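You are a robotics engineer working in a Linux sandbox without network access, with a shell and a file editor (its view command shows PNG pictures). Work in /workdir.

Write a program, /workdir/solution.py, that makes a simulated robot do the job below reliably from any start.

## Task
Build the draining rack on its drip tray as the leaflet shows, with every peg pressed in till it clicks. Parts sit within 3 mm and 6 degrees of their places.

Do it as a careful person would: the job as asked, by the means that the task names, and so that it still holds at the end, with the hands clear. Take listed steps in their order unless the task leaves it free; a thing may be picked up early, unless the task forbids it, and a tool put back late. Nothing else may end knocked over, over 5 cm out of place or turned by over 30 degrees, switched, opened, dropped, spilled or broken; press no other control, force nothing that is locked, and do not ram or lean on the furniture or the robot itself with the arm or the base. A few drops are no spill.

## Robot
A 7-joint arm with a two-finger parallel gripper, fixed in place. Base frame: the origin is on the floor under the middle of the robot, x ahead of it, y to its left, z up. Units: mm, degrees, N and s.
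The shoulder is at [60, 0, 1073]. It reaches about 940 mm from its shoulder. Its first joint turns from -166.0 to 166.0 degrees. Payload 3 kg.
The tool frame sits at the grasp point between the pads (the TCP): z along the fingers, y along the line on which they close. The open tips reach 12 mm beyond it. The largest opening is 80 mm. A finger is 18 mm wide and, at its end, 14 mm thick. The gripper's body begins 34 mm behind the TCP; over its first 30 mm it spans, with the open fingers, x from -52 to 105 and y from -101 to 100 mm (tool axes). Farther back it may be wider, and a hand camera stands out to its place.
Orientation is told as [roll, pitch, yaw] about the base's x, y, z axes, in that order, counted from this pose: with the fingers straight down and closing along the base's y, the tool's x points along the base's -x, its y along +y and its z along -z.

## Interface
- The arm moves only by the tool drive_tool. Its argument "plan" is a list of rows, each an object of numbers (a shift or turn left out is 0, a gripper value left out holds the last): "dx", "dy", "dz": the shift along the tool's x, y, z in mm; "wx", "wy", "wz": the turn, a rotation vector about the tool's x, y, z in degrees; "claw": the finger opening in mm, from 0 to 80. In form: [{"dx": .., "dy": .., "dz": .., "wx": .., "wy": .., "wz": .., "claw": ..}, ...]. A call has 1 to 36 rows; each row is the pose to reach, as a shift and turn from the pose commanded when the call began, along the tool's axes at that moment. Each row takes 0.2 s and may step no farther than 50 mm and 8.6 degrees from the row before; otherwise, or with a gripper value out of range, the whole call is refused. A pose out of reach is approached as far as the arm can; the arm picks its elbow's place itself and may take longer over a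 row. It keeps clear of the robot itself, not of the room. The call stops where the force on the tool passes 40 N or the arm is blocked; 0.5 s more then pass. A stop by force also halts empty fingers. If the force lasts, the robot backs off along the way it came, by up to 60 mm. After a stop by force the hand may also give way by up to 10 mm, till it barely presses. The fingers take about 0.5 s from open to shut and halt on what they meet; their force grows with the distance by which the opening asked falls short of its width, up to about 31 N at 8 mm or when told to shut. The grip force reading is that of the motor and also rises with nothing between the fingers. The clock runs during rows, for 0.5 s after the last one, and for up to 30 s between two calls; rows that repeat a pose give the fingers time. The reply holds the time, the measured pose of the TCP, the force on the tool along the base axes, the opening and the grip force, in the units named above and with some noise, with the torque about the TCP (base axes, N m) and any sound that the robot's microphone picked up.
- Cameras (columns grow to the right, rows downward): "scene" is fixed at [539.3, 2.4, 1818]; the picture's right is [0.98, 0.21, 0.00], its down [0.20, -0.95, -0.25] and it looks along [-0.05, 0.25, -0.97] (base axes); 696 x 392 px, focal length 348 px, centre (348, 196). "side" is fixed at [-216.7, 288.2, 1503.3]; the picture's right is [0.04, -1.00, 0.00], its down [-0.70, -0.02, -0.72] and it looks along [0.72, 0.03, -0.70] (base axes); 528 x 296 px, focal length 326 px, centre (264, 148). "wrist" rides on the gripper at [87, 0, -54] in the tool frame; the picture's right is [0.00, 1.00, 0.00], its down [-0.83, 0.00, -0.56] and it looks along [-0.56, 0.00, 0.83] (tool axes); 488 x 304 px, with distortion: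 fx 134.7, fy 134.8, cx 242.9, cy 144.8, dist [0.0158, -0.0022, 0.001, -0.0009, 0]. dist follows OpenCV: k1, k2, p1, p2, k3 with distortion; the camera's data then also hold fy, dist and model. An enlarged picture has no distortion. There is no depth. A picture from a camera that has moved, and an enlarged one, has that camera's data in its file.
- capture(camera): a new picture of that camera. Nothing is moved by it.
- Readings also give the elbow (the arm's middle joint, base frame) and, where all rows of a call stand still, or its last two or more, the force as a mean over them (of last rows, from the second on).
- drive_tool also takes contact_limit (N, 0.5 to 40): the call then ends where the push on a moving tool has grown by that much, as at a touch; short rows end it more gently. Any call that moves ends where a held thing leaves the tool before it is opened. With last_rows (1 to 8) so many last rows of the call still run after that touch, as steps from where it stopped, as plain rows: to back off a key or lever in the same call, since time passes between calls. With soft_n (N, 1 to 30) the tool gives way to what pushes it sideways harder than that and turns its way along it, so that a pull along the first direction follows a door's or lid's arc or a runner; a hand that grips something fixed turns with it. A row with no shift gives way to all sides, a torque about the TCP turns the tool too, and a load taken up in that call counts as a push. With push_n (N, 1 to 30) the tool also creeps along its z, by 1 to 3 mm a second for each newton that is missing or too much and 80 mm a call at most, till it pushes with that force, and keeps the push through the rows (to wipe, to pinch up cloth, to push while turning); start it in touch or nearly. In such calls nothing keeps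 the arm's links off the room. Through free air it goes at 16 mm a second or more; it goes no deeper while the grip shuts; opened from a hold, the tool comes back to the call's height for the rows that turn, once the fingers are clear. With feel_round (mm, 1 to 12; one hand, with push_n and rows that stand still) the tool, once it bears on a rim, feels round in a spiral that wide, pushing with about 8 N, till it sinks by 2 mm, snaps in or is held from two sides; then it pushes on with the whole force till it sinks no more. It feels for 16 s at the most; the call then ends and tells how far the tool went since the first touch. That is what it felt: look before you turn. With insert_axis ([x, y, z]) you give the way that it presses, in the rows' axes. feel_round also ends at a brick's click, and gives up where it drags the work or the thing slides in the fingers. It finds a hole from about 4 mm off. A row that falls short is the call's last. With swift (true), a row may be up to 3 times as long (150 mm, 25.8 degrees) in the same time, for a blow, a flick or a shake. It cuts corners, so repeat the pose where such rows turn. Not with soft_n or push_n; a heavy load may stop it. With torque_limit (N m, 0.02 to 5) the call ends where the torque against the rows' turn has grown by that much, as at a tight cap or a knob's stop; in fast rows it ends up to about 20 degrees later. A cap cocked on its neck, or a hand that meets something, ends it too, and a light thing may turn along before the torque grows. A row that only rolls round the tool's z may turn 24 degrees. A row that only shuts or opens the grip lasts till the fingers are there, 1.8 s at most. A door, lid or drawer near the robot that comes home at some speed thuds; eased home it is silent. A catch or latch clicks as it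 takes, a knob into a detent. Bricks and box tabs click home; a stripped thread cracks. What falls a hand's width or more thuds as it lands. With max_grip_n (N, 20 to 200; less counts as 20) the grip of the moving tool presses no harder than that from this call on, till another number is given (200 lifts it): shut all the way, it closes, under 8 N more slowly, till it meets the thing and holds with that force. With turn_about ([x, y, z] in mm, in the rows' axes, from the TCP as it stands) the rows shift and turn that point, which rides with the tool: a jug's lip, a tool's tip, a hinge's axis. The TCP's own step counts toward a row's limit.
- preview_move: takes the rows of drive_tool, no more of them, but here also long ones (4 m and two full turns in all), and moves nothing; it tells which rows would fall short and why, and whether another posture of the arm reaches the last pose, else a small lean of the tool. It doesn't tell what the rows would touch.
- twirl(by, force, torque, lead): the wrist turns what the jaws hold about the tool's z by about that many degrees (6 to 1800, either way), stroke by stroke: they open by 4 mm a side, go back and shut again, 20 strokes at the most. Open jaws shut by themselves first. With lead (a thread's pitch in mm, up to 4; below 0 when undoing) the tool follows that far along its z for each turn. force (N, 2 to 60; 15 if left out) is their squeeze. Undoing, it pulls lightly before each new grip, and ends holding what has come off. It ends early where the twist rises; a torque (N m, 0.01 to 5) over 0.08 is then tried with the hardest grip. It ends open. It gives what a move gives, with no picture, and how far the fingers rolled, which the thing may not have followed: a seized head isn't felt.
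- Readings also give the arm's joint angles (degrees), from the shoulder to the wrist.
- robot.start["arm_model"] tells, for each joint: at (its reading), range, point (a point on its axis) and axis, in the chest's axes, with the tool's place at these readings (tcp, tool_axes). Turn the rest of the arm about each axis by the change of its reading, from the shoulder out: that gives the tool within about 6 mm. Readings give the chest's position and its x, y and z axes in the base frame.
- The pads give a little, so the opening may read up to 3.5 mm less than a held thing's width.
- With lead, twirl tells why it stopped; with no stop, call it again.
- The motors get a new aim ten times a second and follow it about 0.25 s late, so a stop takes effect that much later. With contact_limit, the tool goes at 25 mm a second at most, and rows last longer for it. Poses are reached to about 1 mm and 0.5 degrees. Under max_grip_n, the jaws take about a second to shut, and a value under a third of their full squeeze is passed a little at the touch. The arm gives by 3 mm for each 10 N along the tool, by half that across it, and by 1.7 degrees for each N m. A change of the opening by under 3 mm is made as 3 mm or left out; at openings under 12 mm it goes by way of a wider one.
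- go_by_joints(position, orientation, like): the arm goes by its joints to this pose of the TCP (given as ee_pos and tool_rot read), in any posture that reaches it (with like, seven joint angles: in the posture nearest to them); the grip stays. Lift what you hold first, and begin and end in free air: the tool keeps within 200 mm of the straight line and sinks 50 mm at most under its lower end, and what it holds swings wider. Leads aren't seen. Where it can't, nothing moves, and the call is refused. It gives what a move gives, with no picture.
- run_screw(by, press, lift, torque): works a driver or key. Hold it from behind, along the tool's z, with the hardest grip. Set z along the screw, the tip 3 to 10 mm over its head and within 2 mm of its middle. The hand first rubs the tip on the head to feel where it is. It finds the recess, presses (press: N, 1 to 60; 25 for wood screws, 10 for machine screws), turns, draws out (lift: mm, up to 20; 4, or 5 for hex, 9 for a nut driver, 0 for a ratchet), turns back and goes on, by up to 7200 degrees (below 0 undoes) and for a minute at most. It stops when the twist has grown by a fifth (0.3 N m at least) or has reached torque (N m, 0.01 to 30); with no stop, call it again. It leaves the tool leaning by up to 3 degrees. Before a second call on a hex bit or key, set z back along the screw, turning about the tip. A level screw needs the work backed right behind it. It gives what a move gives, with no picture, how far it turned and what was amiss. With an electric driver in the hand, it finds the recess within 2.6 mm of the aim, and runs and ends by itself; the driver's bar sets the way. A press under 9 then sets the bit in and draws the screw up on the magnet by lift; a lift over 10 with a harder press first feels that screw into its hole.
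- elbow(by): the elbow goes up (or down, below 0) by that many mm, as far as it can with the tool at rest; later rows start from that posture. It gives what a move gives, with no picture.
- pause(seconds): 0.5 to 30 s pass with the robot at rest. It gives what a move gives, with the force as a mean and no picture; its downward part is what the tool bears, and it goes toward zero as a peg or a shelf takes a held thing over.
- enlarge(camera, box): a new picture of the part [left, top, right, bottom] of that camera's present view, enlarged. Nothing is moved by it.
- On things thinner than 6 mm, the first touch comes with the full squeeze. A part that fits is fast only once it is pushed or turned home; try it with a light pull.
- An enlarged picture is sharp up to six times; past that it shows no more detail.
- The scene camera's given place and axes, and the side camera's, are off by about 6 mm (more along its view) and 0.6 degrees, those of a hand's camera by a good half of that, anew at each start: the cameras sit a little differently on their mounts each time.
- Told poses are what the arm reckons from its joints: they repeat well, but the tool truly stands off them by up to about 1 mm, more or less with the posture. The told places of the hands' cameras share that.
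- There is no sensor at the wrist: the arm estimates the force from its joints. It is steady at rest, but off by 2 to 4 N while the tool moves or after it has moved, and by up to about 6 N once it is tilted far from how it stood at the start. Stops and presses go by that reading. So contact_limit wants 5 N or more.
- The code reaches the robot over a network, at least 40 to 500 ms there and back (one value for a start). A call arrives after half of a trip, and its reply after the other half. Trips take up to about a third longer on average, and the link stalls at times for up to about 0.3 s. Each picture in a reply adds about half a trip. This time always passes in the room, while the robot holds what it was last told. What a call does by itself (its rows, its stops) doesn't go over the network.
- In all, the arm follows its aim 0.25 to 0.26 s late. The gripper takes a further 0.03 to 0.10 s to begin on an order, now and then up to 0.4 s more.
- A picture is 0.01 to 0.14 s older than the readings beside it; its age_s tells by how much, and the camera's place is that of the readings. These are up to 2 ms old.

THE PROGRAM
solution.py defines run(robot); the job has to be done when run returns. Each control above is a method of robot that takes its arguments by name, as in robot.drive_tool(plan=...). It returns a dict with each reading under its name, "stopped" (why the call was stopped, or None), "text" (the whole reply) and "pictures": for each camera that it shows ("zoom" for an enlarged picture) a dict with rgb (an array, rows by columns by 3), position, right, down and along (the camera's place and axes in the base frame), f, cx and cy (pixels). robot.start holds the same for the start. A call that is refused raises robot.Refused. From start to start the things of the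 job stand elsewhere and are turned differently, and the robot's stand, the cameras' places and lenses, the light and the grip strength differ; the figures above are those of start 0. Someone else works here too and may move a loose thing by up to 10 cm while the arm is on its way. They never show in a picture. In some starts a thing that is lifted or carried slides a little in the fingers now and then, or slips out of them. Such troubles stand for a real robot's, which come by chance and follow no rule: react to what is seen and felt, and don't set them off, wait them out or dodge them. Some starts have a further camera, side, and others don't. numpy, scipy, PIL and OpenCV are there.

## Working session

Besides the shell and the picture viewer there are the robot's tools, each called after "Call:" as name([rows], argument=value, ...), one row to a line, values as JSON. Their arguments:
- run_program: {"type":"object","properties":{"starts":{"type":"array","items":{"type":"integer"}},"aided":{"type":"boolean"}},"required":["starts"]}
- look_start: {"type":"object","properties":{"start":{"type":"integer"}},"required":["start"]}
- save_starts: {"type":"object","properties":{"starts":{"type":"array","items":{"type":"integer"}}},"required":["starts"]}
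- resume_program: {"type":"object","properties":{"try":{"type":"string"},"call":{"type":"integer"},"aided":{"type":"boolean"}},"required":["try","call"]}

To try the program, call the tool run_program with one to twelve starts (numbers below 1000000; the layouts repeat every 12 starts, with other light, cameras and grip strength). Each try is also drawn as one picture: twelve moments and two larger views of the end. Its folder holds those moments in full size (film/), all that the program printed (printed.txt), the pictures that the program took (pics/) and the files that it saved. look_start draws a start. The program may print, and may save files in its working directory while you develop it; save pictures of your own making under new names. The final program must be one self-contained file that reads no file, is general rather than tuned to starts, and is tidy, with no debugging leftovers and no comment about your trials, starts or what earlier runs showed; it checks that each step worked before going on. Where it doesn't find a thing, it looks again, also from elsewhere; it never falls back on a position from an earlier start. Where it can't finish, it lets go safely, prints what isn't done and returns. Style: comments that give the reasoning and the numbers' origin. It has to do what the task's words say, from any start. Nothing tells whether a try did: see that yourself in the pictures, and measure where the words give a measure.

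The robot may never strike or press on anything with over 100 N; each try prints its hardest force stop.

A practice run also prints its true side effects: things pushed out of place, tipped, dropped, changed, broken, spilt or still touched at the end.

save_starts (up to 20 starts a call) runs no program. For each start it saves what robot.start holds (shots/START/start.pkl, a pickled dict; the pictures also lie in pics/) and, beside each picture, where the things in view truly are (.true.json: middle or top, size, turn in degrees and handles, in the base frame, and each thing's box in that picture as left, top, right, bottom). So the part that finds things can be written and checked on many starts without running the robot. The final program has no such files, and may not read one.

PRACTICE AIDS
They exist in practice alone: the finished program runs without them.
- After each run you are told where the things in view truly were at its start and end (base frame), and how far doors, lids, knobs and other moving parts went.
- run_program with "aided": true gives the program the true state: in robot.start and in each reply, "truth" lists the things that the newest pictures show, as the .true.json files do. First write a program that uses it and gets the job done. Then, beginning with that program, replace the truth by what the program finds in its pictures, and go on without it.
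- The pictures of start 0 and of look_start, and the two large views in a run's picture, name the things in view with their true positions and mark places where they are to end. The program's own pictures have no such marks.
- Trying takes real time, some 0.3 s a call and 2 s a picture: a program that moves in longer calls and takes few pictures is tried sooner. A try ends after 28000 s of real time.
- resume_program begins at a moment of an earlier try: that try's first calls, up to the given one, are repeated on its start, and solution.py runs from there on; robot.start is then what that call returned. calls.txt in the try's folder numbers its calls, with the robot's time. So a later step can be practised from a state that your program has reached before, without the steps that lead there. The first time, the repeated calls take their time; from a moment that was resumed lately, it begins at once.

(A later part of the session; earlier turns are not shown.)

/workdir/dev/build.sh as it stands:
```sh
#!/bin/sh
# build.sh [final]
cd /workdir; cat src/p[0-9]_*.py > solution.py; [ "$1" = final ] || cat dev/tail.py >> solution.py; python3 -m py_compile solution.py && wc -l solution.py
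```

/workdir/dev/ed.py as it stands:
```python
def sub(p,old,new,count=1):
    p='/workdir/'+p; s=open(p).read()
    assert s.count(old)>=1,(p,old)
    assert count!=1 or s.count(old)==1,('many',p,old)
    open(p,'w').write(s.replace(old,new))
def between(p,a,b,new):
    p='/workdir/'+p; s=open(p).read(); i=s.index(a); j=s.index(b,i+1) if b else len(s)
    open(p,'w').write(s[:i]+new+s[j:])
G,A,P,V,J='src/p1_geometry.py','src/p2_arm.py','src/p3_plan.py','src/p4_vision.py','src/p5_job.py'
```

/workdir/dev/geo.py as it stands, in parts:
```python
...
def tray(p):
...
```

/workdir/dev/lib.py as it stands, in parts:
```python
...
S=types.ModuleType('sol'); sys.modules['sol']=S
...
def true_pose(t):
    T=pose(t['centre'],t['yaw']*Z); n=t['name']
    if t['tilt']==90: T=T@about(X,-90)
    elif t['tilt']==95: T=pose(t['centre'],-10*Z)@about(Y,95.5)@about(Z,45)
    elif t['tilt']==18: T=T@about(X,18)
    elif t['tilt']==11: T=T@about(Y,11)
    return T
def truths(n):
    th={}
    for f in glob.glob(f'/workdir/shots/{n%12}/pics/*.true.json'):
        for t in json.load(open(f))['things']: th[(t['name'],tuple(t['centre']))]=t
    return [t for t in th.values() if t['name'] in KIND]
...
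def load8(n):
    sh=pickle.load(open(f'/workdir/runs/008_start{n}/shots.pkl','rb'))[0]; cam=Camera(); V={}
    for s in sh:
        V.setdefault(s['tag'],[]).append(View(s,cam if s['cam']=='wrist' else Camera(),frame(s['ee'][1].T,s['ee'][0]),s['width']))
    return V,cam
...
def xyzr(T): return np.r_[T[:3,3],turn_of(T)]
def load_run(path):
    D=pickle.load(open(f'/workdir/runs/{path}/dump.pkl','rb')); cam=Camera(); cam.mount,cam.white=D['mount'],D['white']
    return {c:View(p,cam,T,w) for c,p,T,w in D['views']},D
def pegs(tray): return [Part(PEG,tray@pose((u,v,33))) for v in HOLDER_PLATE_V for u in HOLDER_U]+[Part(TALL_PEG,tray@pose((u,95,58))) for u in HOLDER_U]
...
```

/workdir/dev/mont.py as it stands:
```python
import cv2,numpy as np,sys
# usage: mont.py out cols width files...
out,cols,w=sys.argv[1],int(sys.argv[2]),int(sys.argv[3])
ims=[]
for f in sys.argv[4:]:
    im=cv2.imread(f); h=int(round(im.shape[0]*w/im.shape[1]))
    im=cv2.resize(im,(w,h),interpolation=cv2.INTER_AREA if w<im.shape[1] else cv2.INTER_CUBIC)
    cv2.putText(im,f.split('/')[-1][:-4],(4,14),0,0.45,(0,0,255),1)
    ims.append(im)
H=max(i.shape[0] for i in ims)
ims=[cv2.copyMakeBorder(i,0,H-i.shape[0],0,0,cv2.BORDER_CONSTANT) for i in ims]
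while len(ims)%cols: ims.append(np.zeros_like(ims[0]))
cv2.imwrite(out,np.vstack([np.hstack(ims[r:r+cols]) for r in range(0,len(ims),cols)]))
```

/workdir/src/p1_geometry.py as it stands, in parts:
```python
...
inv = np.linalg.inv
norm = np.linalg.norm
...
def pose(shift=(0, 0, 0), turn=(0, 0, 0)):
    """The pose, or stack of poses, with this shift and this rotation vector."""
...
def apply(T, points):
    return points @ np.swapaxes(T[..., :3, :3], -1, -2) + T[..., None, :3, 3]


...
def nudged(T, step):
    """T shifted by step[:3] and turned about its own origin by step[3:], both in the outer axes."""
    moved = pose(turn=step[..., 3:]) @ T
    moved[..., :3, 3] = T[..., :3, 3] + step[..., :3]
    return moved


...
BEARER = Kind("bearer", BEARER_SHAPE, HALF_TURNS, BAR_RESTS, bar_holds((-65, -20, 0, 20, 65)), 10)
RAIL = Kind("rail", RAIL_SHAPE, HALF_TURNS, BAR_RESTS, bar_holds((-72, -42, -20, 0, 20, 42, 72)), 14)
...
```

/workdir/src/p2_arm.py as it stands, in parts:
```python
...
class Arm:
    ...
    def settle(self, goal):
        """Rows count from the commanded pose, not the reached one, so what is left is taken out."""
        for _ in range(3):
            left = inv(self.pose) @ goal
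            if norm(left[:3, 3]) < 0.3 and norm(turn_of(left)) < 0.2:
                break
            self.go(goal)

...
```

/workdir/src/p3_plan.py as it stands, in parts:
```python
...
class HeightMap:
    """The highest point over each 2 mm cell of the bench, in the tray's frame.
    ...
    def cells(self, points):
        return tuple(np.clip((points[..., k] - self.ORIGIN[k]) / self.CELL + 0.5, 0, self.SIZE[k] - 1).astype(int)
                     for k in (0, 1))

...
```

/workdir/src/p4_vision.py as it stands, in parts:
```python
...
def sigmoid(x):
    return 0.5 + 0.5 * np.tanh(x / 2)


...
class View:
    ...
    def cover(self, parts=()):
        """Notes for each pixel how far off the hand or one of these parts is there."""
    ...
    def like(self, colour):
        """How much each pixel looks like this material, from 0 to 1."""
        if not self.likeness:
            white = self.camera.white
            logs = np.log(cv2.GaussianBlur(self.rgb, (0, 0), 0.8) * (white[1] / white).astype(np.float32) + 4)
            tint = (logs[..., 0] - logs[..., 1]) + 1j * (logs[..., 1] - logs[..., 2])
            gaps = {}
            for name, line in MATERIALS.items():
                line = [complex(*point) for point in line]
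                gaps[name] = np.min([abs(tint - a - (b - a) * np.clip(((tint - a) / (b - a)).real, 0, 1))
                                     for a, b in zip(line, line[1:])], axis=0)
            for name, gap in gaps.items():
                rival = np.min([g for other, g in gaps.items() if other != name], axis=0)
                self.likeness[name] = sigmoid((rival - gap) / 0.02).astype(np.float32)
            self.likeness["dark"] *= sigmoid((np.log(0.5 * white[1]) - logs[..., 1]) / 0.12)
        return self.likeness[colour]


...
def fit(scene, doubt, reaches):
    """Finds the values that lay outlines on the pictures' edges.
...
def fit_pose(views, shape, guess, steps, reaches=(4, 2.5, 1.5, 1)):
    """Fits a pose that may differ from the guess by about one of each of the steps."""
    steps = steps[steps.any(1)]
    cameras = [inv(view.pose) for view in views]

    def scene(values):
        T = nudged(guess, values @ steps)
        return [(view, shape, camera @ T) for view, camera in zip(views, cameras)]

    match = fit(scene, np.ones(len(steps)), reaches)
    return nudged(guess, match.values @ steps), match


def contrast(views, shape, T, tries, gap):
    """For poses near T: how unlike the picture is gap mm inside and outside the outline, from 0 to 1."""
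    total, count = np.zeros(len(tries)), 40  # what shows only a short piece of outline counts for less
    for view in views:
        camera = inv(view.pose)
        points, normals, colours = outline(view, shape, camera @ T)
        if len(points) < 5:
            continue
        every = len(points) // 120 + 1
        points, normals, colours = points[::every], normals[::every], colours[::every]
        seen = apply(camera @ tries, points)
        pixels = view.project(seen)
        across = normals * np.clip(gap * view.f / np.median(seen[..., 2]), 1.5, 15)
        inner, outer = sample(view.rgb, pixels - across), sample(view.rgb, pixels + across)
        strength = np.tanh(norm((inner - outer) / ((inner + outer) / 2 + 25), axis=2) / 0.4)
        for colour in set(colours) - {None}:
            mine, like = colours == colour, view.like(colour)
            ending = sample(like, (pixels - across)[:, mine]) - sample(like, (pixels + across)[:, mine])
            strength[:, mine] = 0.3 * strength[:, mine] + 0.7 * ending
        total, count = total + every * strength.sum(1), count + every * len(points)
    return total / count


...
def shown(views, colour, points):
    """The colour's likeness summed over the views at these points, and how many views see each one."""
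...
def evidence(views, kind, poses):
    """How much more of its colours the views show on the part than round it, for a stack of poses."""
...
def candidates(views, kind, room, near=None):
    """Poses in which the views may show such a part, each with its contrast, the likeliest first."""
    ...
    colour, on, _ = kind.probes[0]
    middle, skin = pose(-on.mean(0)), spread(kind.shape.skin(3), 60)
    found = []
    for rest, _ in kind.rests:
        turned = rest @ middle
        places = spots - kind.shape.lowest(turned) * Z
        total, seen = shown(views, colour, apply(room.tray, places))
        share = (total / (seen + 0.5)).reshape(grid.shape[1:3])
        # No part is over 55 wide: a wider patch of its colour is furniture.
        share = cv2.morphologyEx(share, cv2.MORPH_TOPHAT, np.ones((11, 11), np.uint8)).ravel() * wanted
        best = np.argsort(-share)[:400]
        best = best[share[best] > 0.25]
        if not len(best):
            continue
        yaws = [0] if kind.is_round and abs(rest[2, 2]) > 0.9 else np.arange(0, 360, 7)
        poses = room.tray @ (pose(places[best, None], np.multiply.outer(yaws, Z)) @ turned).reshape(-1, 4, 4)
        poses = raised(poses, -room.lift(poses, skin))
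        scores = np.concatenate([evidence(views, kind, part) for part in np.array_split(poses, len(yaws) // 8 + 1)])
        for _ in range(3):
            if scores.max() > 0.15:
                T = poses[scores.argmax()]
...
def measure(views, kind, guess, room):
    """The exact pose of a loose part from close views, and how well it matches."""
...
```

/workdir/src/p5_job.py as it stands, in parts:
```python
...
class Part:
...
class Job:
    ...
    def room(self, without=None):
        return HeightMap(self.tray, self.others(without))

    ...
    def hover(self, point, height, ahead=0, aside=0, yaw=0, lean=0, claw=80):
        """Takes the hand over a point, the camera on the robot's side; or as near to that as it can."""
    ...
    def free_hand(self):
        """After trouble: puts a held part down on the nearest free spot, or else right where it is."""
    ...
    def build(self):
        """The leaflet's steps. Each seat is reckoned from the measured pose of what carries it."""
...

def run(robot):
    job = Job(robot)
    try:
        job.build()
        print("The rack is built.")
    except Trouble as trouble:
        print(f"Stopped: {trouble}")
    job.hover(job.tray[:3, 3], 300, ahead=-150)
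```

```bash
cd /workdir/dev; python3 - <<'E'
from ed import *
between(V,'    steps = steps[steps.any(1)]','def contrast(','''    steps = steps[steps.any(1)]
    cameras, count = [inv(view.pose) for view in views], len(steps)
    # The arm's told poses are up to 1 mm off, so each of several views may shift a little on its own.
    play = 0.4 * (len(views) > 1)

    def scene(values):
        T = nudged(guess, values[:count] @ steps)
        shifts = pose(play * values[count:].reshape(-1, 2) @ (X, Y))
        return [(view, shape, shift @ camera @ T) for view, camera, shift in zip(views, cameras, shifts)]

    match = fit(scene, np.ones(count + 2 * len(views)), reaches)
    return nudged(guess, match.values[:count] @ steps), match


''')
sub(V,'''        return self.likeness[colour]''','''            washed_out = sigmoid((self.rgb[..., :2].min(2) - 247) / 2)  # glare leaves pale wood no colour
            self.likeness["pale wood"] = np.maximum(self.likeness["pale wood"], 0.6 * washed_out)
        return self.likeness[colour]''')
E
cat > t3.py <<'E'
from lib import *
V,D=load_run('012_start1202'); tray=D['tray']; parts=pegs(tray)
tr=[true_pose(t) for t in truths(2) if t['name']=='peg rail']; print([(inv(tray)@T)[:3,3] for T in tr])
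parts.append(Part(RAIL,max(tr,key=lambda T:T[0,3]))); room=HeightMap(tray,parts)
T2=min(tr,key=lambda T:T[0,3])
for sv in ([V[k] for k in V if 21<k<=35],[V[k] for k in V if 76<k<=91]):
  for v in sv: v.cover(parts)
  print([('%.2f'%s,(inv(tray)@T)[:3,3].round().tolist()) for T,s in candidates(sv,RAIL,room)[:5]], [evidence([v],RAIL,T2[None]) for v in sv],evidence(sv,RAIL,T2[None]))
V,D=load_run('012_start1207'); tray=D['tray']; parts=pegs(tray); room=HeightMap(tray,parts)
vs=[V[60],V[62]]
for v in vs: v.cover(parts)
T,m=measure(vs,BEARER,tray@pose((.68,-159.44,5.94),(1.53,-9.01,-175.04)),room); print(xyzr(inv(tray)@T),m)
E
python3 t3.py;  (python3 t_find.py 0 7 11 > f0.txt 2>&1 &) ; python3 t_find.py 5 2 4; sleep 5; cat f0.txt
```

```text
[array([-271.59,  -15.6 ,    5.92]), array([-365.67,  -61.48,    5.92])]
[('0.53', [-586.0, 318.0, -5.0])] [array([0.19]), array([0.21]), array([0.28]), array([0.08]), array([0.08]), array([0.08])] [0.25]
[('0.70', [-365.0, -61.0, 4.0]), ('0.70', [-366.0, -60.0, 4.0]), ('0.69', [-365.0, -60.0, 4.0]), ('0.62', [-365.0, -61.0, 3.0]), ('0.61', [-365.0, -61.0, 6.0])] [array([0.3]), array([0.38]), array([0.26]), array([0.08]), array([0.08]), array([0.08])] [0.35]
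[  -0.28 -158.      5.66   -0.     -0.   -175.15] Match(values=array([ 0.17,  0.11, -1.15, -0.01, -0.11,  0.7 ,  0.11, -1.53]), support=0.9423462152481079, length=1902)
5 20s rai 0.82/0.26 e2>1.1 t0 s0.94 c0.86 | rai 0.78/0.73 e6>0.8 t0 s0.93 c0.68 | bea 0.78/0.00 e4>1.1 t0 s0.88 c0.80 | bea 0.68/0.52 e1>0.9 t0 s0.93 c0.79 | pot 0.63/0.28 e4>1.5 t0 s0.85 c0.65 | div 0.65/0.42 e4>2.2 t96 s0.88 c0.82
2 20s rai 0.78/0.66 e4>2.0 t0 s0.96 c0.89 | rai 0.73/0.71 e3>1.9 t0 s0.94 c0.80 | bea 0.75/0.27 e5>1.8 t0 s0.85 c0.77 | bea 0.72/0.29 e4>1.6 t0 s0.88 c0.81 | pot 0.62/0.29 e5>1.8 t0 s0.93 c0.64 | div 0.70/0.28 e3>2.5 t1 s0.94 c0.85
4 20s rai 0.81/0.29 e4>1.4 t0 s0.94 c0.89 | rai 0.80/0.00 e2>1.0 t0 s0.88 c0.87 | bea 0.71/0.66 e3>0.7 t0 s0.86 c0.78 | bea 0.62/0.54 e1>1.1 t0 s0.83 c0.72 | pot 0.64/0.25 e6>1.4 t0 s0.88 c0.60 | div 0.58/0.23 e3>1.1 t0 s0.83 c0.85
0 21s rai 0.81/0.18 e2>0.4 t0 s0.91 c0.88 | rai 0.73/0.61 e2>1.1 t90 s0.94 c0.69 | bea 0.66/0.43 e4>0.9 t0 s0.91 c0.79 | bea 0.65/0.31 e3>3.4 t0 s0.89 c0.75 BAD | pot 0.59/0.42 e5>1.5 t0 s0.93 c0.80 | div 0.66/0.30 e1>1.4 t0 s0.88 c0.87
7 19s rai 0.79/0.17 e3>0.7 t0 s0.95 c0.86 | rai 0.74/0.17 e3>1.1 t17 s0.98 c0.82 | bea 0.73/0.63 e2>2.2 t1 s0.88 c0.78 | bea 0.55/0.55 e320>318.2 t0 s0.00 c0.00 BAD | pot 0.63/0.32 e6>1.5 t0 s0.88 c0.66 | div 0.43/0.35 e6>1.1 t0 s0.86 c0.86
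11 21s rai 0.82/0.31 e1>0.4 t0 s0.96 c0.88 | rai 0.78/0.68 e1>0.2 t11 s0.92 c0.80 | bea 0.72/0.70 e3>1.5 t0 s0.91 c0.79 | bea 0.69/0.51 e4>0.4 t0 s0.91 c0.77 | pot 0.40/0.40 e35>22.7 t90 s0.57 c0.28 BAD | div 0.62/0.28 e1>0.7 t0 s0.91 c0.86
```

```bash
cd /workdir/dev; cat > t3.py <<'E'
from lib import *
V,D=load_run('012_start1202'); tray=D['tray']; parts=pegs(tray)
tr=[true_pose(t) for t in truths(2) if t['name']=='peg rail']
parts.append(Part(RAIL,max(tr,key=lambda T:T[0,3]))); room=HeightMap(tray,parts)
sv=[V[k] for k in V if 21<k<=35]
for v in sv: v.cover(parts)
grid = np.mgrid[-620:720:6, -260:300:6, :1]; spots = grid.reshape(3, -1).T.astype(float); spots[:, 2] = room.solid[room.cells(spots)]+13
total, seen = shown(sv, 'pale wood', apply(room.tray, spots)); share = (total / (seen + 0.5)).reshape(grid.shape[1:3])
th=cv2.morphologyEx(share, cv2.MORPH_TOPHAT, np.ones((11, 11), np.uint8)); print(np.sort(th.ravel())[[-400,-800,-1600]])
cv2.imwrite('a.png',cv2.resize(np.vstack([share.T[::-1],th.T[::-1]])*255,None,fx=4,fy=4,interpolation=0))
cal=pickle.load(open('cal.pkl','rb')); V,cam=load8(0); tray,cam.mount,cam.white=cal[0]
t=max([t for t in truths(0) if t['name']=='short bearer'],key=lambda t:t['centre'][1]); close=V['short bearer']
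close=min([close[:2],close[-2:]],key=lambda vv:norm((vv[0].tool+vv[1].tool)[:2,3]/2-t['centre'][:2]))
for v in close: v.cover([])
f=S.fit_pose
def g(*a):
    T,m=f(*a); print(T[:3,3]-t['centre'],T[2,:3],'%.2f'%m.support,m.values[-4:]); return T,m
S.fit_pose=g; measure(close,BEARER,true_pose(t),HeightMap(tray,[]))
E
python3 t3.py
```

```text
[0.53 0.37 0.23]
[-0.57 -0.7  -1.48] [ 0.01 -0.    1.  ] 0.97 [ 0.73 -0.1  -0.72  0.04]
[-0.26  0.65 -7.41] [0.01 1.   0.05] 0.65 [ 0.11 -0.26 -0.04 -0.12]
[-1.66 -2.11 -0.18] [ 0.01 -0.   -1.  ] 0.70 [ 0.01 -0.21 -0.    0.19]
[-0.03  1.78 -7.51] [ 0.01 -0.99 -0.15] 0.68 [ 0.5  -0.16 -0.37 -0.2 ]
[-2.11 -2.64  0.02] [0. 0. 1.] 0.88 [ 0.08 -0.16 -0.05  0.19]
[ 1.37  0.69 -3.2 ] [0. 1. 0.] 0.63 [-0.54 -0.6   0.53  0.14]
[-2.03 -2.51 -0.  ] [ 0.  0. -1.] 0.70 [-0.01 -0.18 -0.02  0.22]
[ 1.29  0.54 -3.16] [ 0. -1.  0.] 0.63 [-0.69 -0.45  0.68  0.21]
[-2.1  -2.64  0.02] [ 0. -0.  1.] 0.88 [ 0.08 -0.17 -0.05  0.18][ WARN:0@0.607] global loadsave.cpp:1063 imwrite_ Unsupported depth image for selected encoder is fallbacked to CV_8U.
```

View /workdir/dev/a.png

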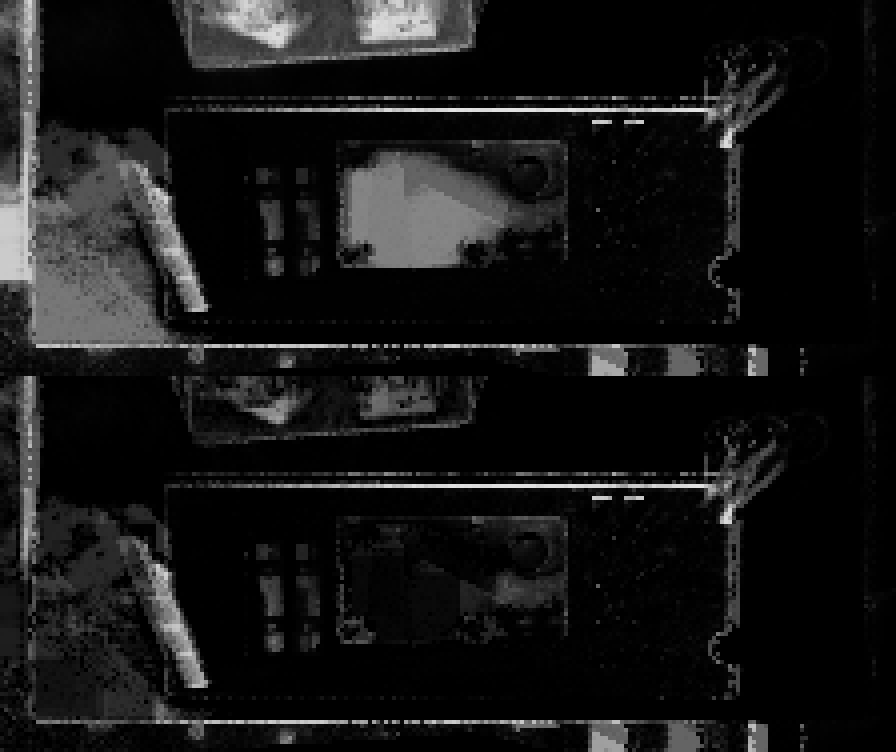

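```bash
cd /workdir/dev; python3 - <<'E'
from ed import *
between(V,'        # No part is over 55 wide','        if not len(best):','''        # No part is over 55 wide: a wider patch of its colour is furniture. Thin lines are colour fringes.
        share = cv2.morphologyEx(share, cv2.MORPH_TOPHAT, np.ones((11, 11), np.uint8))
        share = cv2.GaussianBlur(share, (0, 0), 1).ravel() * wanted
        best = np.argsort(-share)[:700]
        best = best[share[best] > 0.15]
''')
sub(V,"        for _ in range(3):\n            if scores.max() > 0.15:","        for _ in range(4):\n            if scores.max() > 0.15:")
between(J,'def run(robot):',None,'''def run(robot):
    job = Job(robot)
    try:
        job.build()
        print("The rack is built.")
    except (Trouble, robot.Refused) as trouble:
        print(f"Stopped: {trouble}")
    try:
        job.free_hand()
        job.hover(job.tray[:3, 3], 300, ahead=-150)
    except (Trouble, robot.Refused) as trouble:
        print(f"Stopped: {trouble}")
''')
E
cat > t3.py <<'E'
from lib import *
V,D=load_run('012_start1202'); tray=D['tray']; parts=pegs(tray)
tr=[true_pose(t) for t in truths(2) if t['name']=='peg rail']
parts.append(Part(RAIL,max(tr,key=lambda T:T[0,3]))); room=HeightMap(tray,parts)
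for sv in ([V[k] for k in V if 21<k<=35],[V[k] for k in V if 76<k<=91]):
  for v in sv: v.cover(parts)
  t=time.time(); print([('%.2f'%s,(inv(tray)@T)[:3,3].round().tolist()) for T,s in candidates(sv,RAIL,room)[:5]],time.time()-t)
E
python3 t3.py; (python3 t_plan.py 0 2 > f0.txt 2>&1 &) ; python3 t_plan.py 5 4; sleep 3; cat f0.txt; ./build.sh
```

```text
[('0.56', [-360.0, -61.0, 10.0]), ('0.53', [-586.0, 318.0, -5.0]), ('0.37', [-601.0, -116.0, 85.0])] 8.07974100112915
[('0.70', [-365.0, -61.0, 4.0]), ('0.69', [-364.0, -61.0, 6.0]), ('0.69', [-365.0, -61.0, 4.0]), ('0.61', [-363.0, -60.0, 7.0]), ('0.61', [-365.0, -61.0, 4.0])] 8.444688558578491
5 bear 0>0 g[0,0,8] | bear 0>0 g[0,0,8] | rail 0>0 g[0,0,8] | rail 0>0 g[0,0,16] | plat 0>0 g[0,0,30] | plat 0>0 g[0,0,30] | plat 0>0 g[0,0,30] | plat 0>0 g[0,0,30] | plat 0>0 g[0,0,30] | plat 0>0 g[0,0,30] | plat 0>0 g[0,0,30] | plat 0>0 g[0,0,30] | pot 0>0 g[0,0,28] | divi 10>10 g[0,0,47] VIA[ 420. -110.] up[-1.  1. -0.] 1.6s | divi 56>40 g[0,0,47] VIA[ 420. -125.] up[0. 0. 1.] 1.5s | divi 0>0 g[0,0,47] | tall 0>0 g[0,0,52] | tall 0>0 g[0,0,52]
4 bear 0>0 g[0,0,8] | bear 0>0 g[0,0,8] | rail 0>0 g[0,0,8] | rail 0>0 g[0,0,8] | plat 0>0 g[0,0,30] | plat 0>0 g[0,0,30] | plat 0>0 g[0,0,30] | plat 0>0 g[0,0,30] | plat 0>0 g[0,0,30] | plat 0>0 g[0,0,30] | plat 0>0 g[0,0,30] | plat 10>10 g[0,0,30] | pot 40>40 g[0,0,36] | divi 10>10 g[0,0,47] VIA[ 420. -140.] up[0. 0. 1.] 1.5s | divi 0>0 g[0,0,47] | tall 10>10 g[0,0,52] | tall 20>20 g[0,0,52]
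0 bear 0>0 g[0,0,8] | bear 0>0 g[0,0,8] | rail 0>0 g[0,0,8] | rail 0>0 g[0,18,0] VIA[-345.  -50.] up[0. 1. 0.] 2.3s | rail 30>60 g[0,10,0] VIA[-345.  -50.] up[-1.  0.  0.] 2.3s | rail 60>30 g[0,0,13] | plat 0>0 g[0,0,30] | plat 0>0 g[0,0,30] | plat 0>0 g[0,0,30] | plat 0>0 g[0,0,30] | plat 0>0 g[0,0,30] | plat 0>0 g[0,0,30] | plat 10>10 g[0,0,30] | plat 20>20 g[0,0,30] | pot 0>0 g[0,0,28] | divi 0>0 g[0,0,47] | tall 0>0 g[0,0,52] | tall 10>10 g[0,0,52]
2 bear 0>0 g[0,0,8] | bear 0>0 g[0,0,8] | rail 0>0 g[0,0,8] | rail 0>0 g[0,0,8] | plat 0>0 g[0,0,30] | plat 0>0 g[0,0,30] | plat 0>0 g[0,0,30] | plat 0>0 g[0,0,30] | plat 0>0 g[0,0,30] | plat 0>0 g[0,0,30] | plat 20>20 g[0,0,30] | plat 20>20 g[0,0,30] | pot 50>50 g[4,-3,36] VIA[-225. -140.] up[0. 0. 1.] 1.4s | pot 0>0 g[0,0,28] | divi 0>0 g[0,0,47] | tall 10>10 g[0,0,52] | tall 20>20 g[0,0,52]
1563 solution.py
```

Call:
run_program(starts=[1200,1205,1202], aided=true)

```text
start 1200: the program ran to its end; ended at 751 s after 644 calls; force stops 0; side effects: none; picture: runs/013_start1200/film.png
truly, at the start (base frame, mm): short bearer middle [463.0, 209.0, 758.0], turned -41.0 degrees; short bearer middle [412.0, 467.0, 758.0], turned -129.0 degrees; peg rail middle [332.0, 516.0, 758.0], turned 45.0 degrees; peg rail middle [227.0, 596.0, 740.0], turned 45.0 degrees; cutlery pot middle [573.0, 44.0, 790.0], turned 45.0 degrees; cutlery divider middle [855.0, -1.0, 799.0], turned -140.0 degrees; plate peg middle [643.0, 49.0, 785.0], turned -45.0 degrees; plate peg middle [682.0, 88.0, 785.0], turned -45.0 degrees; plate peg middle [721.0, 127.0, 785.0], turned -45.0 degrees; plate peg middle [760.0, 166.0, 785.0], turned -45.0 degrees; plate peg middle [679.0, 14.0, 785.0], turned -45.0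 degrees; plate peg middle [718.0, 53.0, 785.0], turned -45.0 degrees; plate peg middle [757.0, 92.0, 785.0], turned -45.0 degrees; plate peg middle [796.0, 131.0, 785.0], turned -45.0 degrees; tall glass peg middle [799.0, 205.0, 810.0], turned -45.0 degrees; tall glass peg middle [834.0, 170.0, 810.0], turned -45.0 degrees
truly, at the end (base frame, mm): short bearer middle [598.0, 270.0, 765.0], turned 45.0 degrees; short bearer middle [468.0, 401.0, 765.0], turned -135.0 degrees; peg rail middle [564.0, 365.0, 777.0], turned -45.0 degrees; peg rail middle [503.0, 306.0, 777.0], turned -45.0 degrees; cutlery pot middle [688.0, 245.0, 797.0], turned 56.0 degrees; cutlery divider middle [688.0, 244.0, 810.0], turned -137.0 degrees; plate peg middle [519.0, 410.0, 815.0], turned -3.0 degrees; plate peg middle [579.0, 350.0, 815.0], turned -12.0 degrees; plate peg middle [459.0, 351.0, 815.0], turned -11.0 degrees; plate peg middle [518.0, 291.0, 815.0], turned -15.0 degrees; plate peg middle [549.0, 380.0, 815.0], turned 0.0 degrees; plate peg middle [608.0, 321.0, 815.0], turned -33.0 degrees; plate peg middle [488.0, 321.0, 815.0], turned -19.0 degrees; plate peg middle [548.0, 262.0, 815.0], turned -115.0 degrees; tall glass peg middle [601.0, 190.0, 817.0], turned -46.0 degrees; tall glass peg middle [635.0, 156.0, 817.0], turned -42.0 degrees
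The rack is built.

start 1205: the program ran to its end; ended at 661 s after 545 calls; force stops 0; side effects: none; picture: runs/013_start1205/film.png
truly, at the start (base frame, mm): short bearer middle [342.0, 250.0, 758.0], turned 143.0 degrees; short bearer middle [251.0, 499.0, 758.0], turned 45.0 degrees; peg rail middle [197.0, 520.0, 758.0], turned 46.0 degrees; peg rail middle [122.0, 624.0, 743.0], turned -136.0 degrees; cutlery pot middle [827.0, 90.0, 790.0], turned -90.0 degrees; cutlery divider middle [801.0, -51.0, 749.0], turned -147.0 degrees; plate peg middle [537.0, 85.0, 785.0], turned -45.0 degrees; plate peg middle [576.0, 124.0, 785.0], turned -45.0 degrees; plate peg middle [615.0, 163.0, 785.0], turned -45.0 degrees; plate peg middle [654.0, 202.0, 785.0], turned -45.0 degrees; plate peg middle [573.0, 49.0, 785.0], turned -45.0 degrees; plate peg middle [612.0, 88.0, 785.0], turned -45.0 degrees; plate peg middle [651.0, 127.0, 785.0], turned -45.0 degrees; plate peg middle [689.0, 166.0, 785.0], turned -45.0 degrees; tall glass peg middle [693.0, 240.0, 810.0], turned -45.0 degrees; tall glass peg middle [728.0, 205.0, 810.0], turned -45.0 degrees
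truly, at the end (base frame, mm): short bearer middle [493.0, 307.0, 765.0], turned -135.0 degrees; short bearer middle [363.0, 437.0, 765.0], turned 45.0 degrees; peg rail middle [458.0, 401.0, 777.0], turned 135.0 degrees; peg rail middle [400.0, 344.0, 781.0], turned -45.0 degrees; cutlery pot middle [827.0, 90.0, 790.0], turned -90.0 degrees; cutlery divider middle [801.0, -51.0, 749.0], turned -147.0 degrees; plate peg middle [414.0, 446.0, 815.0], turned -10.0 degrees; plate peg middle [473.0, 386.0, 815.0], turned -14.0 degrees; plate peg middle [329.0, 362.0, 781.0], turned -45.0 degrees; plate peg middle [654.0, 202.0, 785.0], turned -45.0 degrees; plate peg middle [444.0, 416.0, 815.0], turned -4.0 degrees; plate peg middle [503.0, 357.0, 815.0], turned 2.0 degrees; plate peg middle [266.0, 569.0, 751.0], turned 21.0 degrees; plate peg middle [689.0, 166.0, 785.0], turned -45.0 degrees; tall glass peg middle [693.0, 240.0, 810.0], turned -45.0 degrees; tall glass peg middle [728.0, 205.0, 810.0], turned -45.0 degrees
plate peg: it would not go in
plate peg: it would not go in
plate peg: no way to take it
plate peg: no way to take it
plate peg: no way to take it
plate peg: no way to take it
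Stopped: a plate peg could not be fitted

start 1202: the program ran to its end; ended at 53 s after 39 calls; force stops 0; side effects: none; picture: runs/013_start1202/film.png
truly, at the start (base frame, mm): short bearer middle [396.0, 566.0, 758.0], turned 45.0 degrees; short bearer middle [357.0, 605.0, 758.0], turned 45.0 degrees; peg rail middle [332.0, 658.0, 758.0], turned 45.0 degrees; peg rail middle [233.0, 692.0, 758.0], turned -113.0 degrees; cutlery pot middle [938.0, 231.0, 790.0], turned 151.0 degrees; cutlery divider middle [797.0, 64.0, 799.0], turned -60.0 degrees; plate peg middle [643.0, 191.0, 785.0], turned -45.0 degrees; plate peg middle [682.0, 230.0, 785.0], turned -45.0 degrees; plate peg middle [721.0, 269.0, 785.0], turned -45.0 degrees; plate peg middle [760.0, 308.0, 785.0], turned -45.0 degrees; plate peg middle [679.0, 156.0, 785.0], turned -45.0 degrees; plate peg middle [718.0, 194.0, 785.0], turned -45.0 degrees; plate peg middle [757.0, 233.0, 785.0], turned -45.0 degrees; plate peg middle [796.0, 272.0, 785.0], turned -45.0 degrees; tall glass peg middle [799.0, 346.0, 810.0], turned -45.0 degrees; tall glass peg middle [834.0, 311.0, 810.0], turned -45.0 degrees
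truly, at the end (base frame, mm): short bearer middle [396.0, 566.0, 758.0], turned 45.0 degrees; short bearer middle [357.0, 605.0, 758.0], turned 45.0 degrees; peg rail middle [332.0, 658.0, 758.0], turned 45.0 degrees; peg rail middle [233.0, 692.0, 758.0], turned -113.0 degrees; cutlery pot middle [938.0, 231.0, 790.0], turned 151.0 degrees; cutlery divider middle [797.0, 64.0, 799.0], turned -60.0 degrees; plate peg middle [643.0, 191.0, 785.0], turned -45.0 degrees; plate peg middle [682.0, 230.0, 785.0], turned -45.0 degrees; plate peg middle [721.0, 269.0, 785.0], turned -45.0 degrees; plate peg middle [760.0, 308.0, 785.0], turned -45.0 degrees; plate peg middle [679.0, 156.0, 785.0], turned -45.0 degrees; plate peg middle [718.0, 194.0, 785.0], turned -45.0 degrees; plate peg middle [757.0, 233.0, 785.0], turned -45.0 degrees; plate peg middle [796.0, 272.0, 785.0], turned -45.0 degrees; tall glass peg middle [799.0, 346.0, 810.0], turned -45.0 degrees; tall glass peg middle [834.0, 311.0, 810.0], turned -45.0 degrees
Stopped: the arm did not get there
```

```bash
cd /workdir/runs; cut -c1-250 013_start1202/log.txt | tail -5; echo; awk '$1>=150 && $1<=200' 013_start1205/log.txt | cut -c1-260; echo ...; awk '$1>=330' 013_start1205/log.txt | cut -c1-260
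```

```text
 21    27 calib [535.1 477.4 752.6] -44.80 s0.92 [-3.6 -0.  -1.5] [-0.6  0.1  0.1] [214. 220. 218.]
 36    44 cands pot [('0.63', [461, 111, 34]), ('0.19', [722, 5, 28]), ('0.11', [721, 248, 33]), ('0.11', [713, 68, 29])]
 37    44        [] z 1049.8 F [0.3, 1.8, 0.2] w 80.0 ['out of reach, approached as far as the arm can: row 2 (row 2: the arm is stretched; short by 20.0 mm and 2.0 d']
 37    48 TROUBLE ('the arm did not get there',) [458.2 -39.2 297.2] up[0.0, -0.01, -1.0] [14.7, 60.5, -18.3, 28.2, 15.6, 92.6, -6.0] []
 39    53 END real 21 s, cpu 6 s

150   196        ['contact_limit'] z 791.1 F [-1.3, -1.4, 1.5] w 19.6 ['TOUCH']
151   197        ['push_n', 'feel_round', 'insert_axis'] z 785.1 F [0.1, -0.4, 0.6] w 19.6 ['the tool went since the first touch: [-1.5, -0.4, -5.8]', 'stopped in row 5: it sank and bears again, or is held from two sides; the commanded pose is now the measured
158   209   see rail True [ 0.1 41.9 25. ] up[0.0, 0.0, 1.0] s0.89 n1820 c0.76 ERR[-0.6 -0.4  0.7] tilt 0/0 v015_rail
163   215   see rail True [-395.4  -38.8  -10.9] up[-0.01, 0.02, 1.0] s0.90 n1546 c0.67 ERR[-1.1 -0.4 -1.1] tilt 1/0 v016_rail
164   215 PLAN rail lean 0>0 grip [-0.  0. 21.] open 44 VIA [-330.  -50.    6.] up[0.0, 0.0, 1.0]
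176   231   hold d [-0.  -0.  -0.3] [-0.   0.1  0.3] ['0.99', '0.99'] n 426 w 19.1 ERR[-1.1  0.  -1.2] tilt 0/0 v017_hold
180   233        ['contact_limit'] z 777.6 F [-0.6, -1.2, 1.4] w 19.1 ['TOUCH']
187   242   see rail True [-330.2  -50.1    4.9] up[-0.01, 0.03, 1.0] s0.97 n1430 c0.85 ERR[-1.  -0.5 -0.4] tilt 2/0 v018_rail
188   242 PLAN rail lean 0>0 grip [ 0. -0.  8.] open 44 FINAL [  0.  -42.5  25. ] up[0.0, 0.0, 1.0]
200   258   hold d [-1.4  0.6  1.1] [ 0.1 -0.5  0.3] ['0.98', '0.98'] n 414 w 19.6 ERR[-1.6 -0.4 -0.7] tilt 1/0 v019_hold
...
330   389 PLAN plate peg lean 0>0 grip [ 0.  0. 30.] open 36 FINAL [63.1 41.9 63. ] up[0.0, 0.0, 1.0]
344   405   hold d [-0.1  0.2  0.6] [-0.  -0.3 -0. ] ['0.85', '0.77'] n 93 w 11.0 ERR[-0.8  0.2 -0.5] tilt 0/0 v033_hold
348   408        ['contact_limit'] z 859.0 F [1.2, 0.3, -0.2] w 11.0 ['TOUCH']
349   410        ['push_n', 'feel_round', 'insert_axis'] z 847.0 F [-2.9, 1.5, 5.6] w 11.0 ['the tool went since the first touch: [5.1, 3.7, -4.2]']
350   428        [] z 846.8 F [-3.2, -1.3, 14.0] w 11.0 []
351   428        [] z 842.8 F [-1.5, -0.2, 13.3] w 11.0 ['heard: snap']
352   429        [] z 843.0 F [0.2, 1.2, 6.2] w 11.0 []
359   437   see plate peg True [64.2 43.2 61.2] up[-0.01, -0.03, 1.0] s0.94 n165 c0.45 ERR[-0.4 -0.7 -1.1] tilt 2/2 v034_platepeg
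364   441   see plate peg True [280.1 -15.7  32.8] up[0.0, -0.0, 1.0] s0.84 n198 c0.57 ERR[-0.7 -1.2  0.5] tilt 0/0 v035_platepeg
365   441 PLAN plate peg lean 0>0 grip [ 0. -0. 30.] open 36 FINAL [-62.5 -42.7  63. ] up[0.0, 0.0, 1.0]
378   456   hold d [-0.1  0.2  0.5] [-0.  -0.4 -0. ] ['0.93', '0.95'] n 93 w 11.3 ERR[-0.7 -0.3 -0.4] tilt 1/0 v036_hold
382   458        ['contact_limit'] z 851.0 F [0.4, 0.1, -0.9] w 11.3 ['TOUCH']
384   461        [] z 849.4 F [-1.0, -2.3, 10.0] w 11.3 []
385   462        [] z 844.9 F [-1.3, 0.4, 8.7] w 11.3 ['heard: snap']
393   470   see plate peg True [-61.9 -42.3  61.5] up[0.0, -0.01, 1.0] s0.93 n161 c0.44 ERR[-0.  -0.9 -0.8] tilt 0/0 v037_platepeg
398   474   see plate peg True [329.9 -15.4  32.8] up[0.0, 0.0, 1.0] s0.82 n198 c0.62 ERR[-1.3 -0.3  0.5] tilt 0/0 v038_platepeg
399   474 PLAN plate peg lean 0>0 grip [ 0.  0. 30.] open 36 FINAL [-20.5 -42.6  63. ] up[0.0, 0.0, 1.0]
413   489   hold d [-1.2 -0.3  8.3] [-0.5 -5.9 -0.1] ['0.79', '0.85'] n 94 w 11.3 ERR[ 0.7 -0.1 -7.8] tilt 6/1 v039_hold
419   494        ['contact_limit'] z 859.9 F [1.1, 0.5, 0.0] w 11.3 ['TOUCH']
420   495        [] z 859.7 F [0.5, -0.8, 8.1] w 11.3 []
421   496        [] z 859.6 F [0.6, -0.1, 16.5] w 11.3 []
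422   497        [] z 859.1 F [0.9, 0.3, 22.5] w 11.3 []
423   497        [] z 858.5 F [2.6, 1.2, 26.3] w 11.3 []
427   501   hold d [2.9 0.1 0.4] [0.1 1.6 0.3] ['0.74', '0.86'] n 120 w 11.3 ERR[-0.6 -0.3 -8.5] tilt 2/10 v040_hold
431   503        ['contact_limit'] z 859.1 F [0.1, -0.5, 1.7] w 11.3 ['TOUCH']
432   505        [] z 858.9 F [-0.2, -1.9, 8.0] w 11.3 []
433   506        [] z 858.8 F [0.2, -1.7, 15.0] w 11.3 []
434   507        [] z 858.1 F [2.3, 0.1, 19.6] w 11.3 []
435   507        [] z 857.3 F [3.8, 0.7, 26.9] w 11.3 []
439   511   hold d [0.7 0.1 0.1] [0.  0.3 0. ] ['0.77', '0.79'] n 153 w 11.3 ERR[ 1.4  1.2 -9.8] tilt 0/14 v041_hold
443   513        ['contact_limit'] z 858.5 F [-0.3, -1.2, 0.8] w 11.3 ['TOUCH']
444   515        [] z 858.3 F [-1.5, -0.6, 7.7] w 11.3 []
445   516        [] z 857.8 F [-0.2, -0.1, 13.7] w 11.0 []
446   517        [] z 857.2 F [1.2, 1.0, 18.2] w 11.0 []
452   523 TROUBLE ('it would not go in',) [-20.7 -38.3 127.6] up[0.07, -0.01, -1.0] [-68.8, -21.0, 118.3, 136.4, 28.6, 41.1, -17.6] ['0.79']
456   528   hold d [  7.5  -0.2 -10.2] [ 0.1 19.5  0.1] ['0.77', '0.98'] n 135 w 11.0 ERR[-1.3 -0.3 -1.1] tilt 19/21 v042_hold
462   533        ['contact_limit'] z 813.5 F [1.2, -0.7, 1.2] w 11.0 ['TOUCH']
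469   542   see plate peg True [-225.1    8.6   32.8] up[0.0, -0.0, 1.0] s0.95 n198 c0.65 ERR[-1.3 -1.4  0.5] tilt 0/0 v043_platepeg
470   542 PLAN plate peg lean 0>0 grip [ 0.  0. 30.] open 36 FINAL [-20.5 -42.6  63. ] up[0.0, 0.0, 1.0]
484   557   hold d [ 0.2 -0.1  0.1] [ 0.   0.1 -0. ] ['0.77', '0.78'] n 92 w 10.8 ERR[-1.6 -1.2  1.6] tilt 0/0 v044_hold
488   560        ['contact_limit'] z 867.1 F [0.6, -1.1, 0.9] w 10.8 ['TOUCH']
489   560        ['push_n', 'feel_round', 'insert_axis'] z 862.3 F [4.0, -2.8, 9.2] w 11.0 ['the tool went since the first touch: [-4.6, -4.0, -0.5]']
494   581   hold d [-0.  -0.1 -0.3] [ 0.   0.1 -0. ] ['0.82', '0.85'] n 94 w 11.0 ERR[-1.4 -0.5  1.8] tilt 0/0 v045_hold
498   584        ['contact_limit'] z 862.3 F [0.8, -1.9, 1.2] w 11.0 ['TOUCH']
499   585        ['push_n', 'feel_round', 'insert_axis'] z 862.4 F [1.0, -4.5, 7.4] w 11.0 ['the tool went since the first touch: [-3.7, 4.8, 0.0]']
504   605   hold d [ 0.6 -0.1  0.7] [0.  0.2 0. ] ['0.81', '0.72'] n 94 w 11.0 ERR[-1.4 -0.7  0.9] tilt 0/1 v046_hold
508   608        ['contact_limit'] z 862.3 F [0.6, -1.0, -1.0] w 11.0 ['TOUCH']
509   609        ['push_n', 'feel_round', 'insert_axis'] z 862.2 F [0.3, -5.8, 8.1] w 11.0 ['the tool went since the first touch: [-3.8, 5.5, 0.1]']
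510   627 TROUBLE ('it would not go in',) [-28.  -40.4 118.4] up[-0.01, 0.0, -1.0] [-64.4, -22.8, 116.5, 139.3, 37.1, 35.0, -22.4] ['0.72']
512   629        [] z 939.5 F [1.6, -0.5, -1.0] w 0.0 ['heard: thud', 'stopped in row 7: the held thing left the tool; the commanded pose is now the measured one']
512   630 TROUBLE ('it slipped out of the fingers',) [-224.7   11.2  186.8] up[-0.01, -0.0, -1.0] [-52.9, -30.4, 117.1, 118.1, 34.6, 52.1, 0.2] ['0.72']
517   634   see plate peg False [-226.1    7.8   30.4] up[0.07, 0.09, 0.99] s0.47 n191 c0.36 ERR[  7.5 -32.3  32.2] tilt 6/90 v047_platepeg
522   638 cands plate peg [('0.50', [-254, 25, -3]), ('0.50', [-255, 26, -7]), ('0.29', [-226, 6, 27]), ('0.28', [-139, 138, -2])]
527   644   see plate peg True [-254.7   24.4   -3.2] up[-0.99, -0.1, 0.01] s0.95 n282 c0.83 ERR[-1.  -0.3 -1.4] tilt 89/90 v048_platepeg
528   644 TROUBLE ('no way to take it',) [-236.1   77.8  164.4] up[0.0, -0.01, -1.0] [-69.2, -39.3, 129.0, 102.8, 36.1, 56.0, -25.5] ['0.84']
532   648   see plate peg True [-254.7   24.2   -3.5] up[-0.99, -0.11, 0.01] s0.94 n281 c0.83 ERR[-1.1 -0.4 -1.8] tilt 89/90 v049_platepeg
533   648 TROUBLE ('no way to take it',) [-271.1  -27.9  164.5] up[-0.0, -0.0, -1.0] [-49.5, -27.7, 121.6, 122.1, 32.6, 47.2, -18.3] ['0.83']
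537   652   see plate peg True [-254.6   24.1   -2.9] up[-0.99, -0.1, 0.01] s0.96 n281 c0.83 ERR[-1.1 -0.6 -1.2] tilt 89/90 v050_platepeg
538   652 TROUBLE ('no way to take it',) [-236.8   76.   164.7] up[0.0, 0.0, -1.0] [-68.8, -39.3, 128.7, 103.0, 36.7, 56.1, -25.9] ['0.86']
542   656   see plate peg True [-254.9   24.2   -2.7] up[-0.99, -0.11, 0.01] s0.95 n282 c0.83 ERR[-1.2 -0.3 -0.9] tilt 89/90 v051_platepeg
543   656 TROUBLE ('no way to take it',) [-272.4  -28.2  165.7] up[0.0, -0.0, -1.0] [-50.1, -27.4, 122.2, 121.8, 31.6, 47.6, -17.6] ['0.88']
543   656 TROUBLE ('a plate peg could not be fitted',) [-272.4  -28.2  165.7] up[0.0, -0.0, -1.0] [-50.1, -27.4, 122.2, 121.8, 31.6, 47.6, -17.6] ['0.88']
545   660 END real 351 s, cpu 86 s
```

```bash
cd /workdir/runs/013_start1205; python3 ../../dev/mont.py ../../dev/a.png 3 460 v033_hold.jpg v036_hold.jpg v039_hold.jpg v040_hold.jpg v042_hold.jpg v044_hold.jpg; grep -h " hold " ../013_start1200/log.txt | cut -c1-140
```

```text
 82   130   hold d [-0.2 -0.4  0.3] [-0.1  0.3  0. ] ['0.86', '0.89'] n 393 w 19.9 ERR[ 1.  -0.  -1.1] tilt 0/0 v008_hold
112   164   hold d [-0.9 -0.4  0.7] [-0.1  0.4 -0.1] ['0.85', '0.81'] n 389 w 19.9 ERR[-0.5  0.2  0.2] tilt 1/0 v011_hold
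141   194   hold d [-2.3 -1.   0.5] [ 0.   0.2 -0.1] ['0.90', '0.98'] n 417 w 19.9 ERR[-0.3 -1.1 -0. ] tilt 0/0 v014_hold
170   226   hold d [-0.2 -0.3 -0.2] [-0.   0.1 -0.1] ['0.97', '0.97'] n 468 w 25.4 ERR[ 0.1 -0.5  0.4] tilt 90/89 v017_hold
195   259   hold d [-0.3  0.1  0.4] [ 0.1 -0.5 -0.1] ['0.94', '0.95'] n 352 w 25.7 ERR[-1.3 -0.3 -0.5] tilt 90/90 v019_hold
220   301   hold d [-1.5 -1.   0.7] [ 0.4  0.6 -0. ] ['0.88', '0.93'] n 351 w 19.9 ERR[-0.1 -1.5 -0.8] tilt 1/0 v021_hold
248   332   hold d [-0.4  0.2 -0.4] [-0.  -0.1 -0. ] ['0.91', '0.91'] n 91 w 11.3 ERR[ 0.5 -0.8 -0.4] tilt 1/0 v024_hold
283   369   hold d [-0.6  0.1  0. ] [-0.1 -0.5 -0. ] ['0.93', '0.70'] n 91 w 11.3 ERR[ 0.  -1.1 -0.6] tilt 1/0 v027_hold
316   401   hold d [-0.  -0.3 -0.1] [ 0.  0. -0.] ['0.85', '0.88'] n 92 w 11.3 ERR[-0.4 -0.3 -1. ] tilt 0/0 v030_hold
353   454   hold d [-0.  -0.3  0.3] [ 0.1 -0.1  0. ] ['0.91', '0.95'] n 93 w 11.3 ERR[-0.1 -1.  -0.7] tilt 0/0 v033_hold
388   489   hold d [-0.2  0.2 -0.2] [-0.1 -0.1 -0. ] ['0.91', '0.90'] n 92 w 11.3 ERR[ 0.1 -0.8 -0.3] tilt 0/0 v036_hold
422   523   hold d [ 1.8 -0.6 -1.1] [-0.6 -2.5  0.2] ['0.76', '0.89'] n 115 w 11.3 ERR[-1.8 -2.3  1.2] tilt 3/0 v039_hold
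461   562   hold d [ 0.  -0.1  0.4] [-0.  -0.1  0. ] ['0.85', '0.90'] n 100 w 11.3 ERR[-0.4 -0.2 -0.5] tilt 0/0 v042_hold
497   603   hold d [-0.4 -0.2  0.2] [ 0.  -0.3 -0. ] ['0.84', '0.88'] n 99 w 11.3 ERR[-0.8 -1.2 -0.2] tilt 1/0 v045_hold
532   638   hold d [ 0.4 -0.6 -0.4] [-0.1  0.1 -0. ] ['0.81', '0.80'] n 488 w 54.6 ERR[ 0.2 -0.3 -0.2] tilt 0/0 v048_hold
563   669   hold d [-0.4 -0.2  0.4] [-0.4 -0.3 -1.7] ['0.94', '0.91'] n 149 w 13.3 ERR[ 0.7 -1.2 -0.2] tilt 0/0 v051_hold
591   699   hold d [-0.3 -0.3  0. ] [-0.1 -0.3  0. ] ['0.92', '0.94'] n 140 w 16.4 ERR[-0.7 -0.5 -0.9] tilt 0/0 v054_hold
626   733   hold d [-0.1 -0.3  0.5] [-0.1 -0.3  0. ] ['0.91', '0.94'] n 143 w 16.4 ERR[-0.3 -0.9 -1.1] tilt 1/1 v057_hold
```

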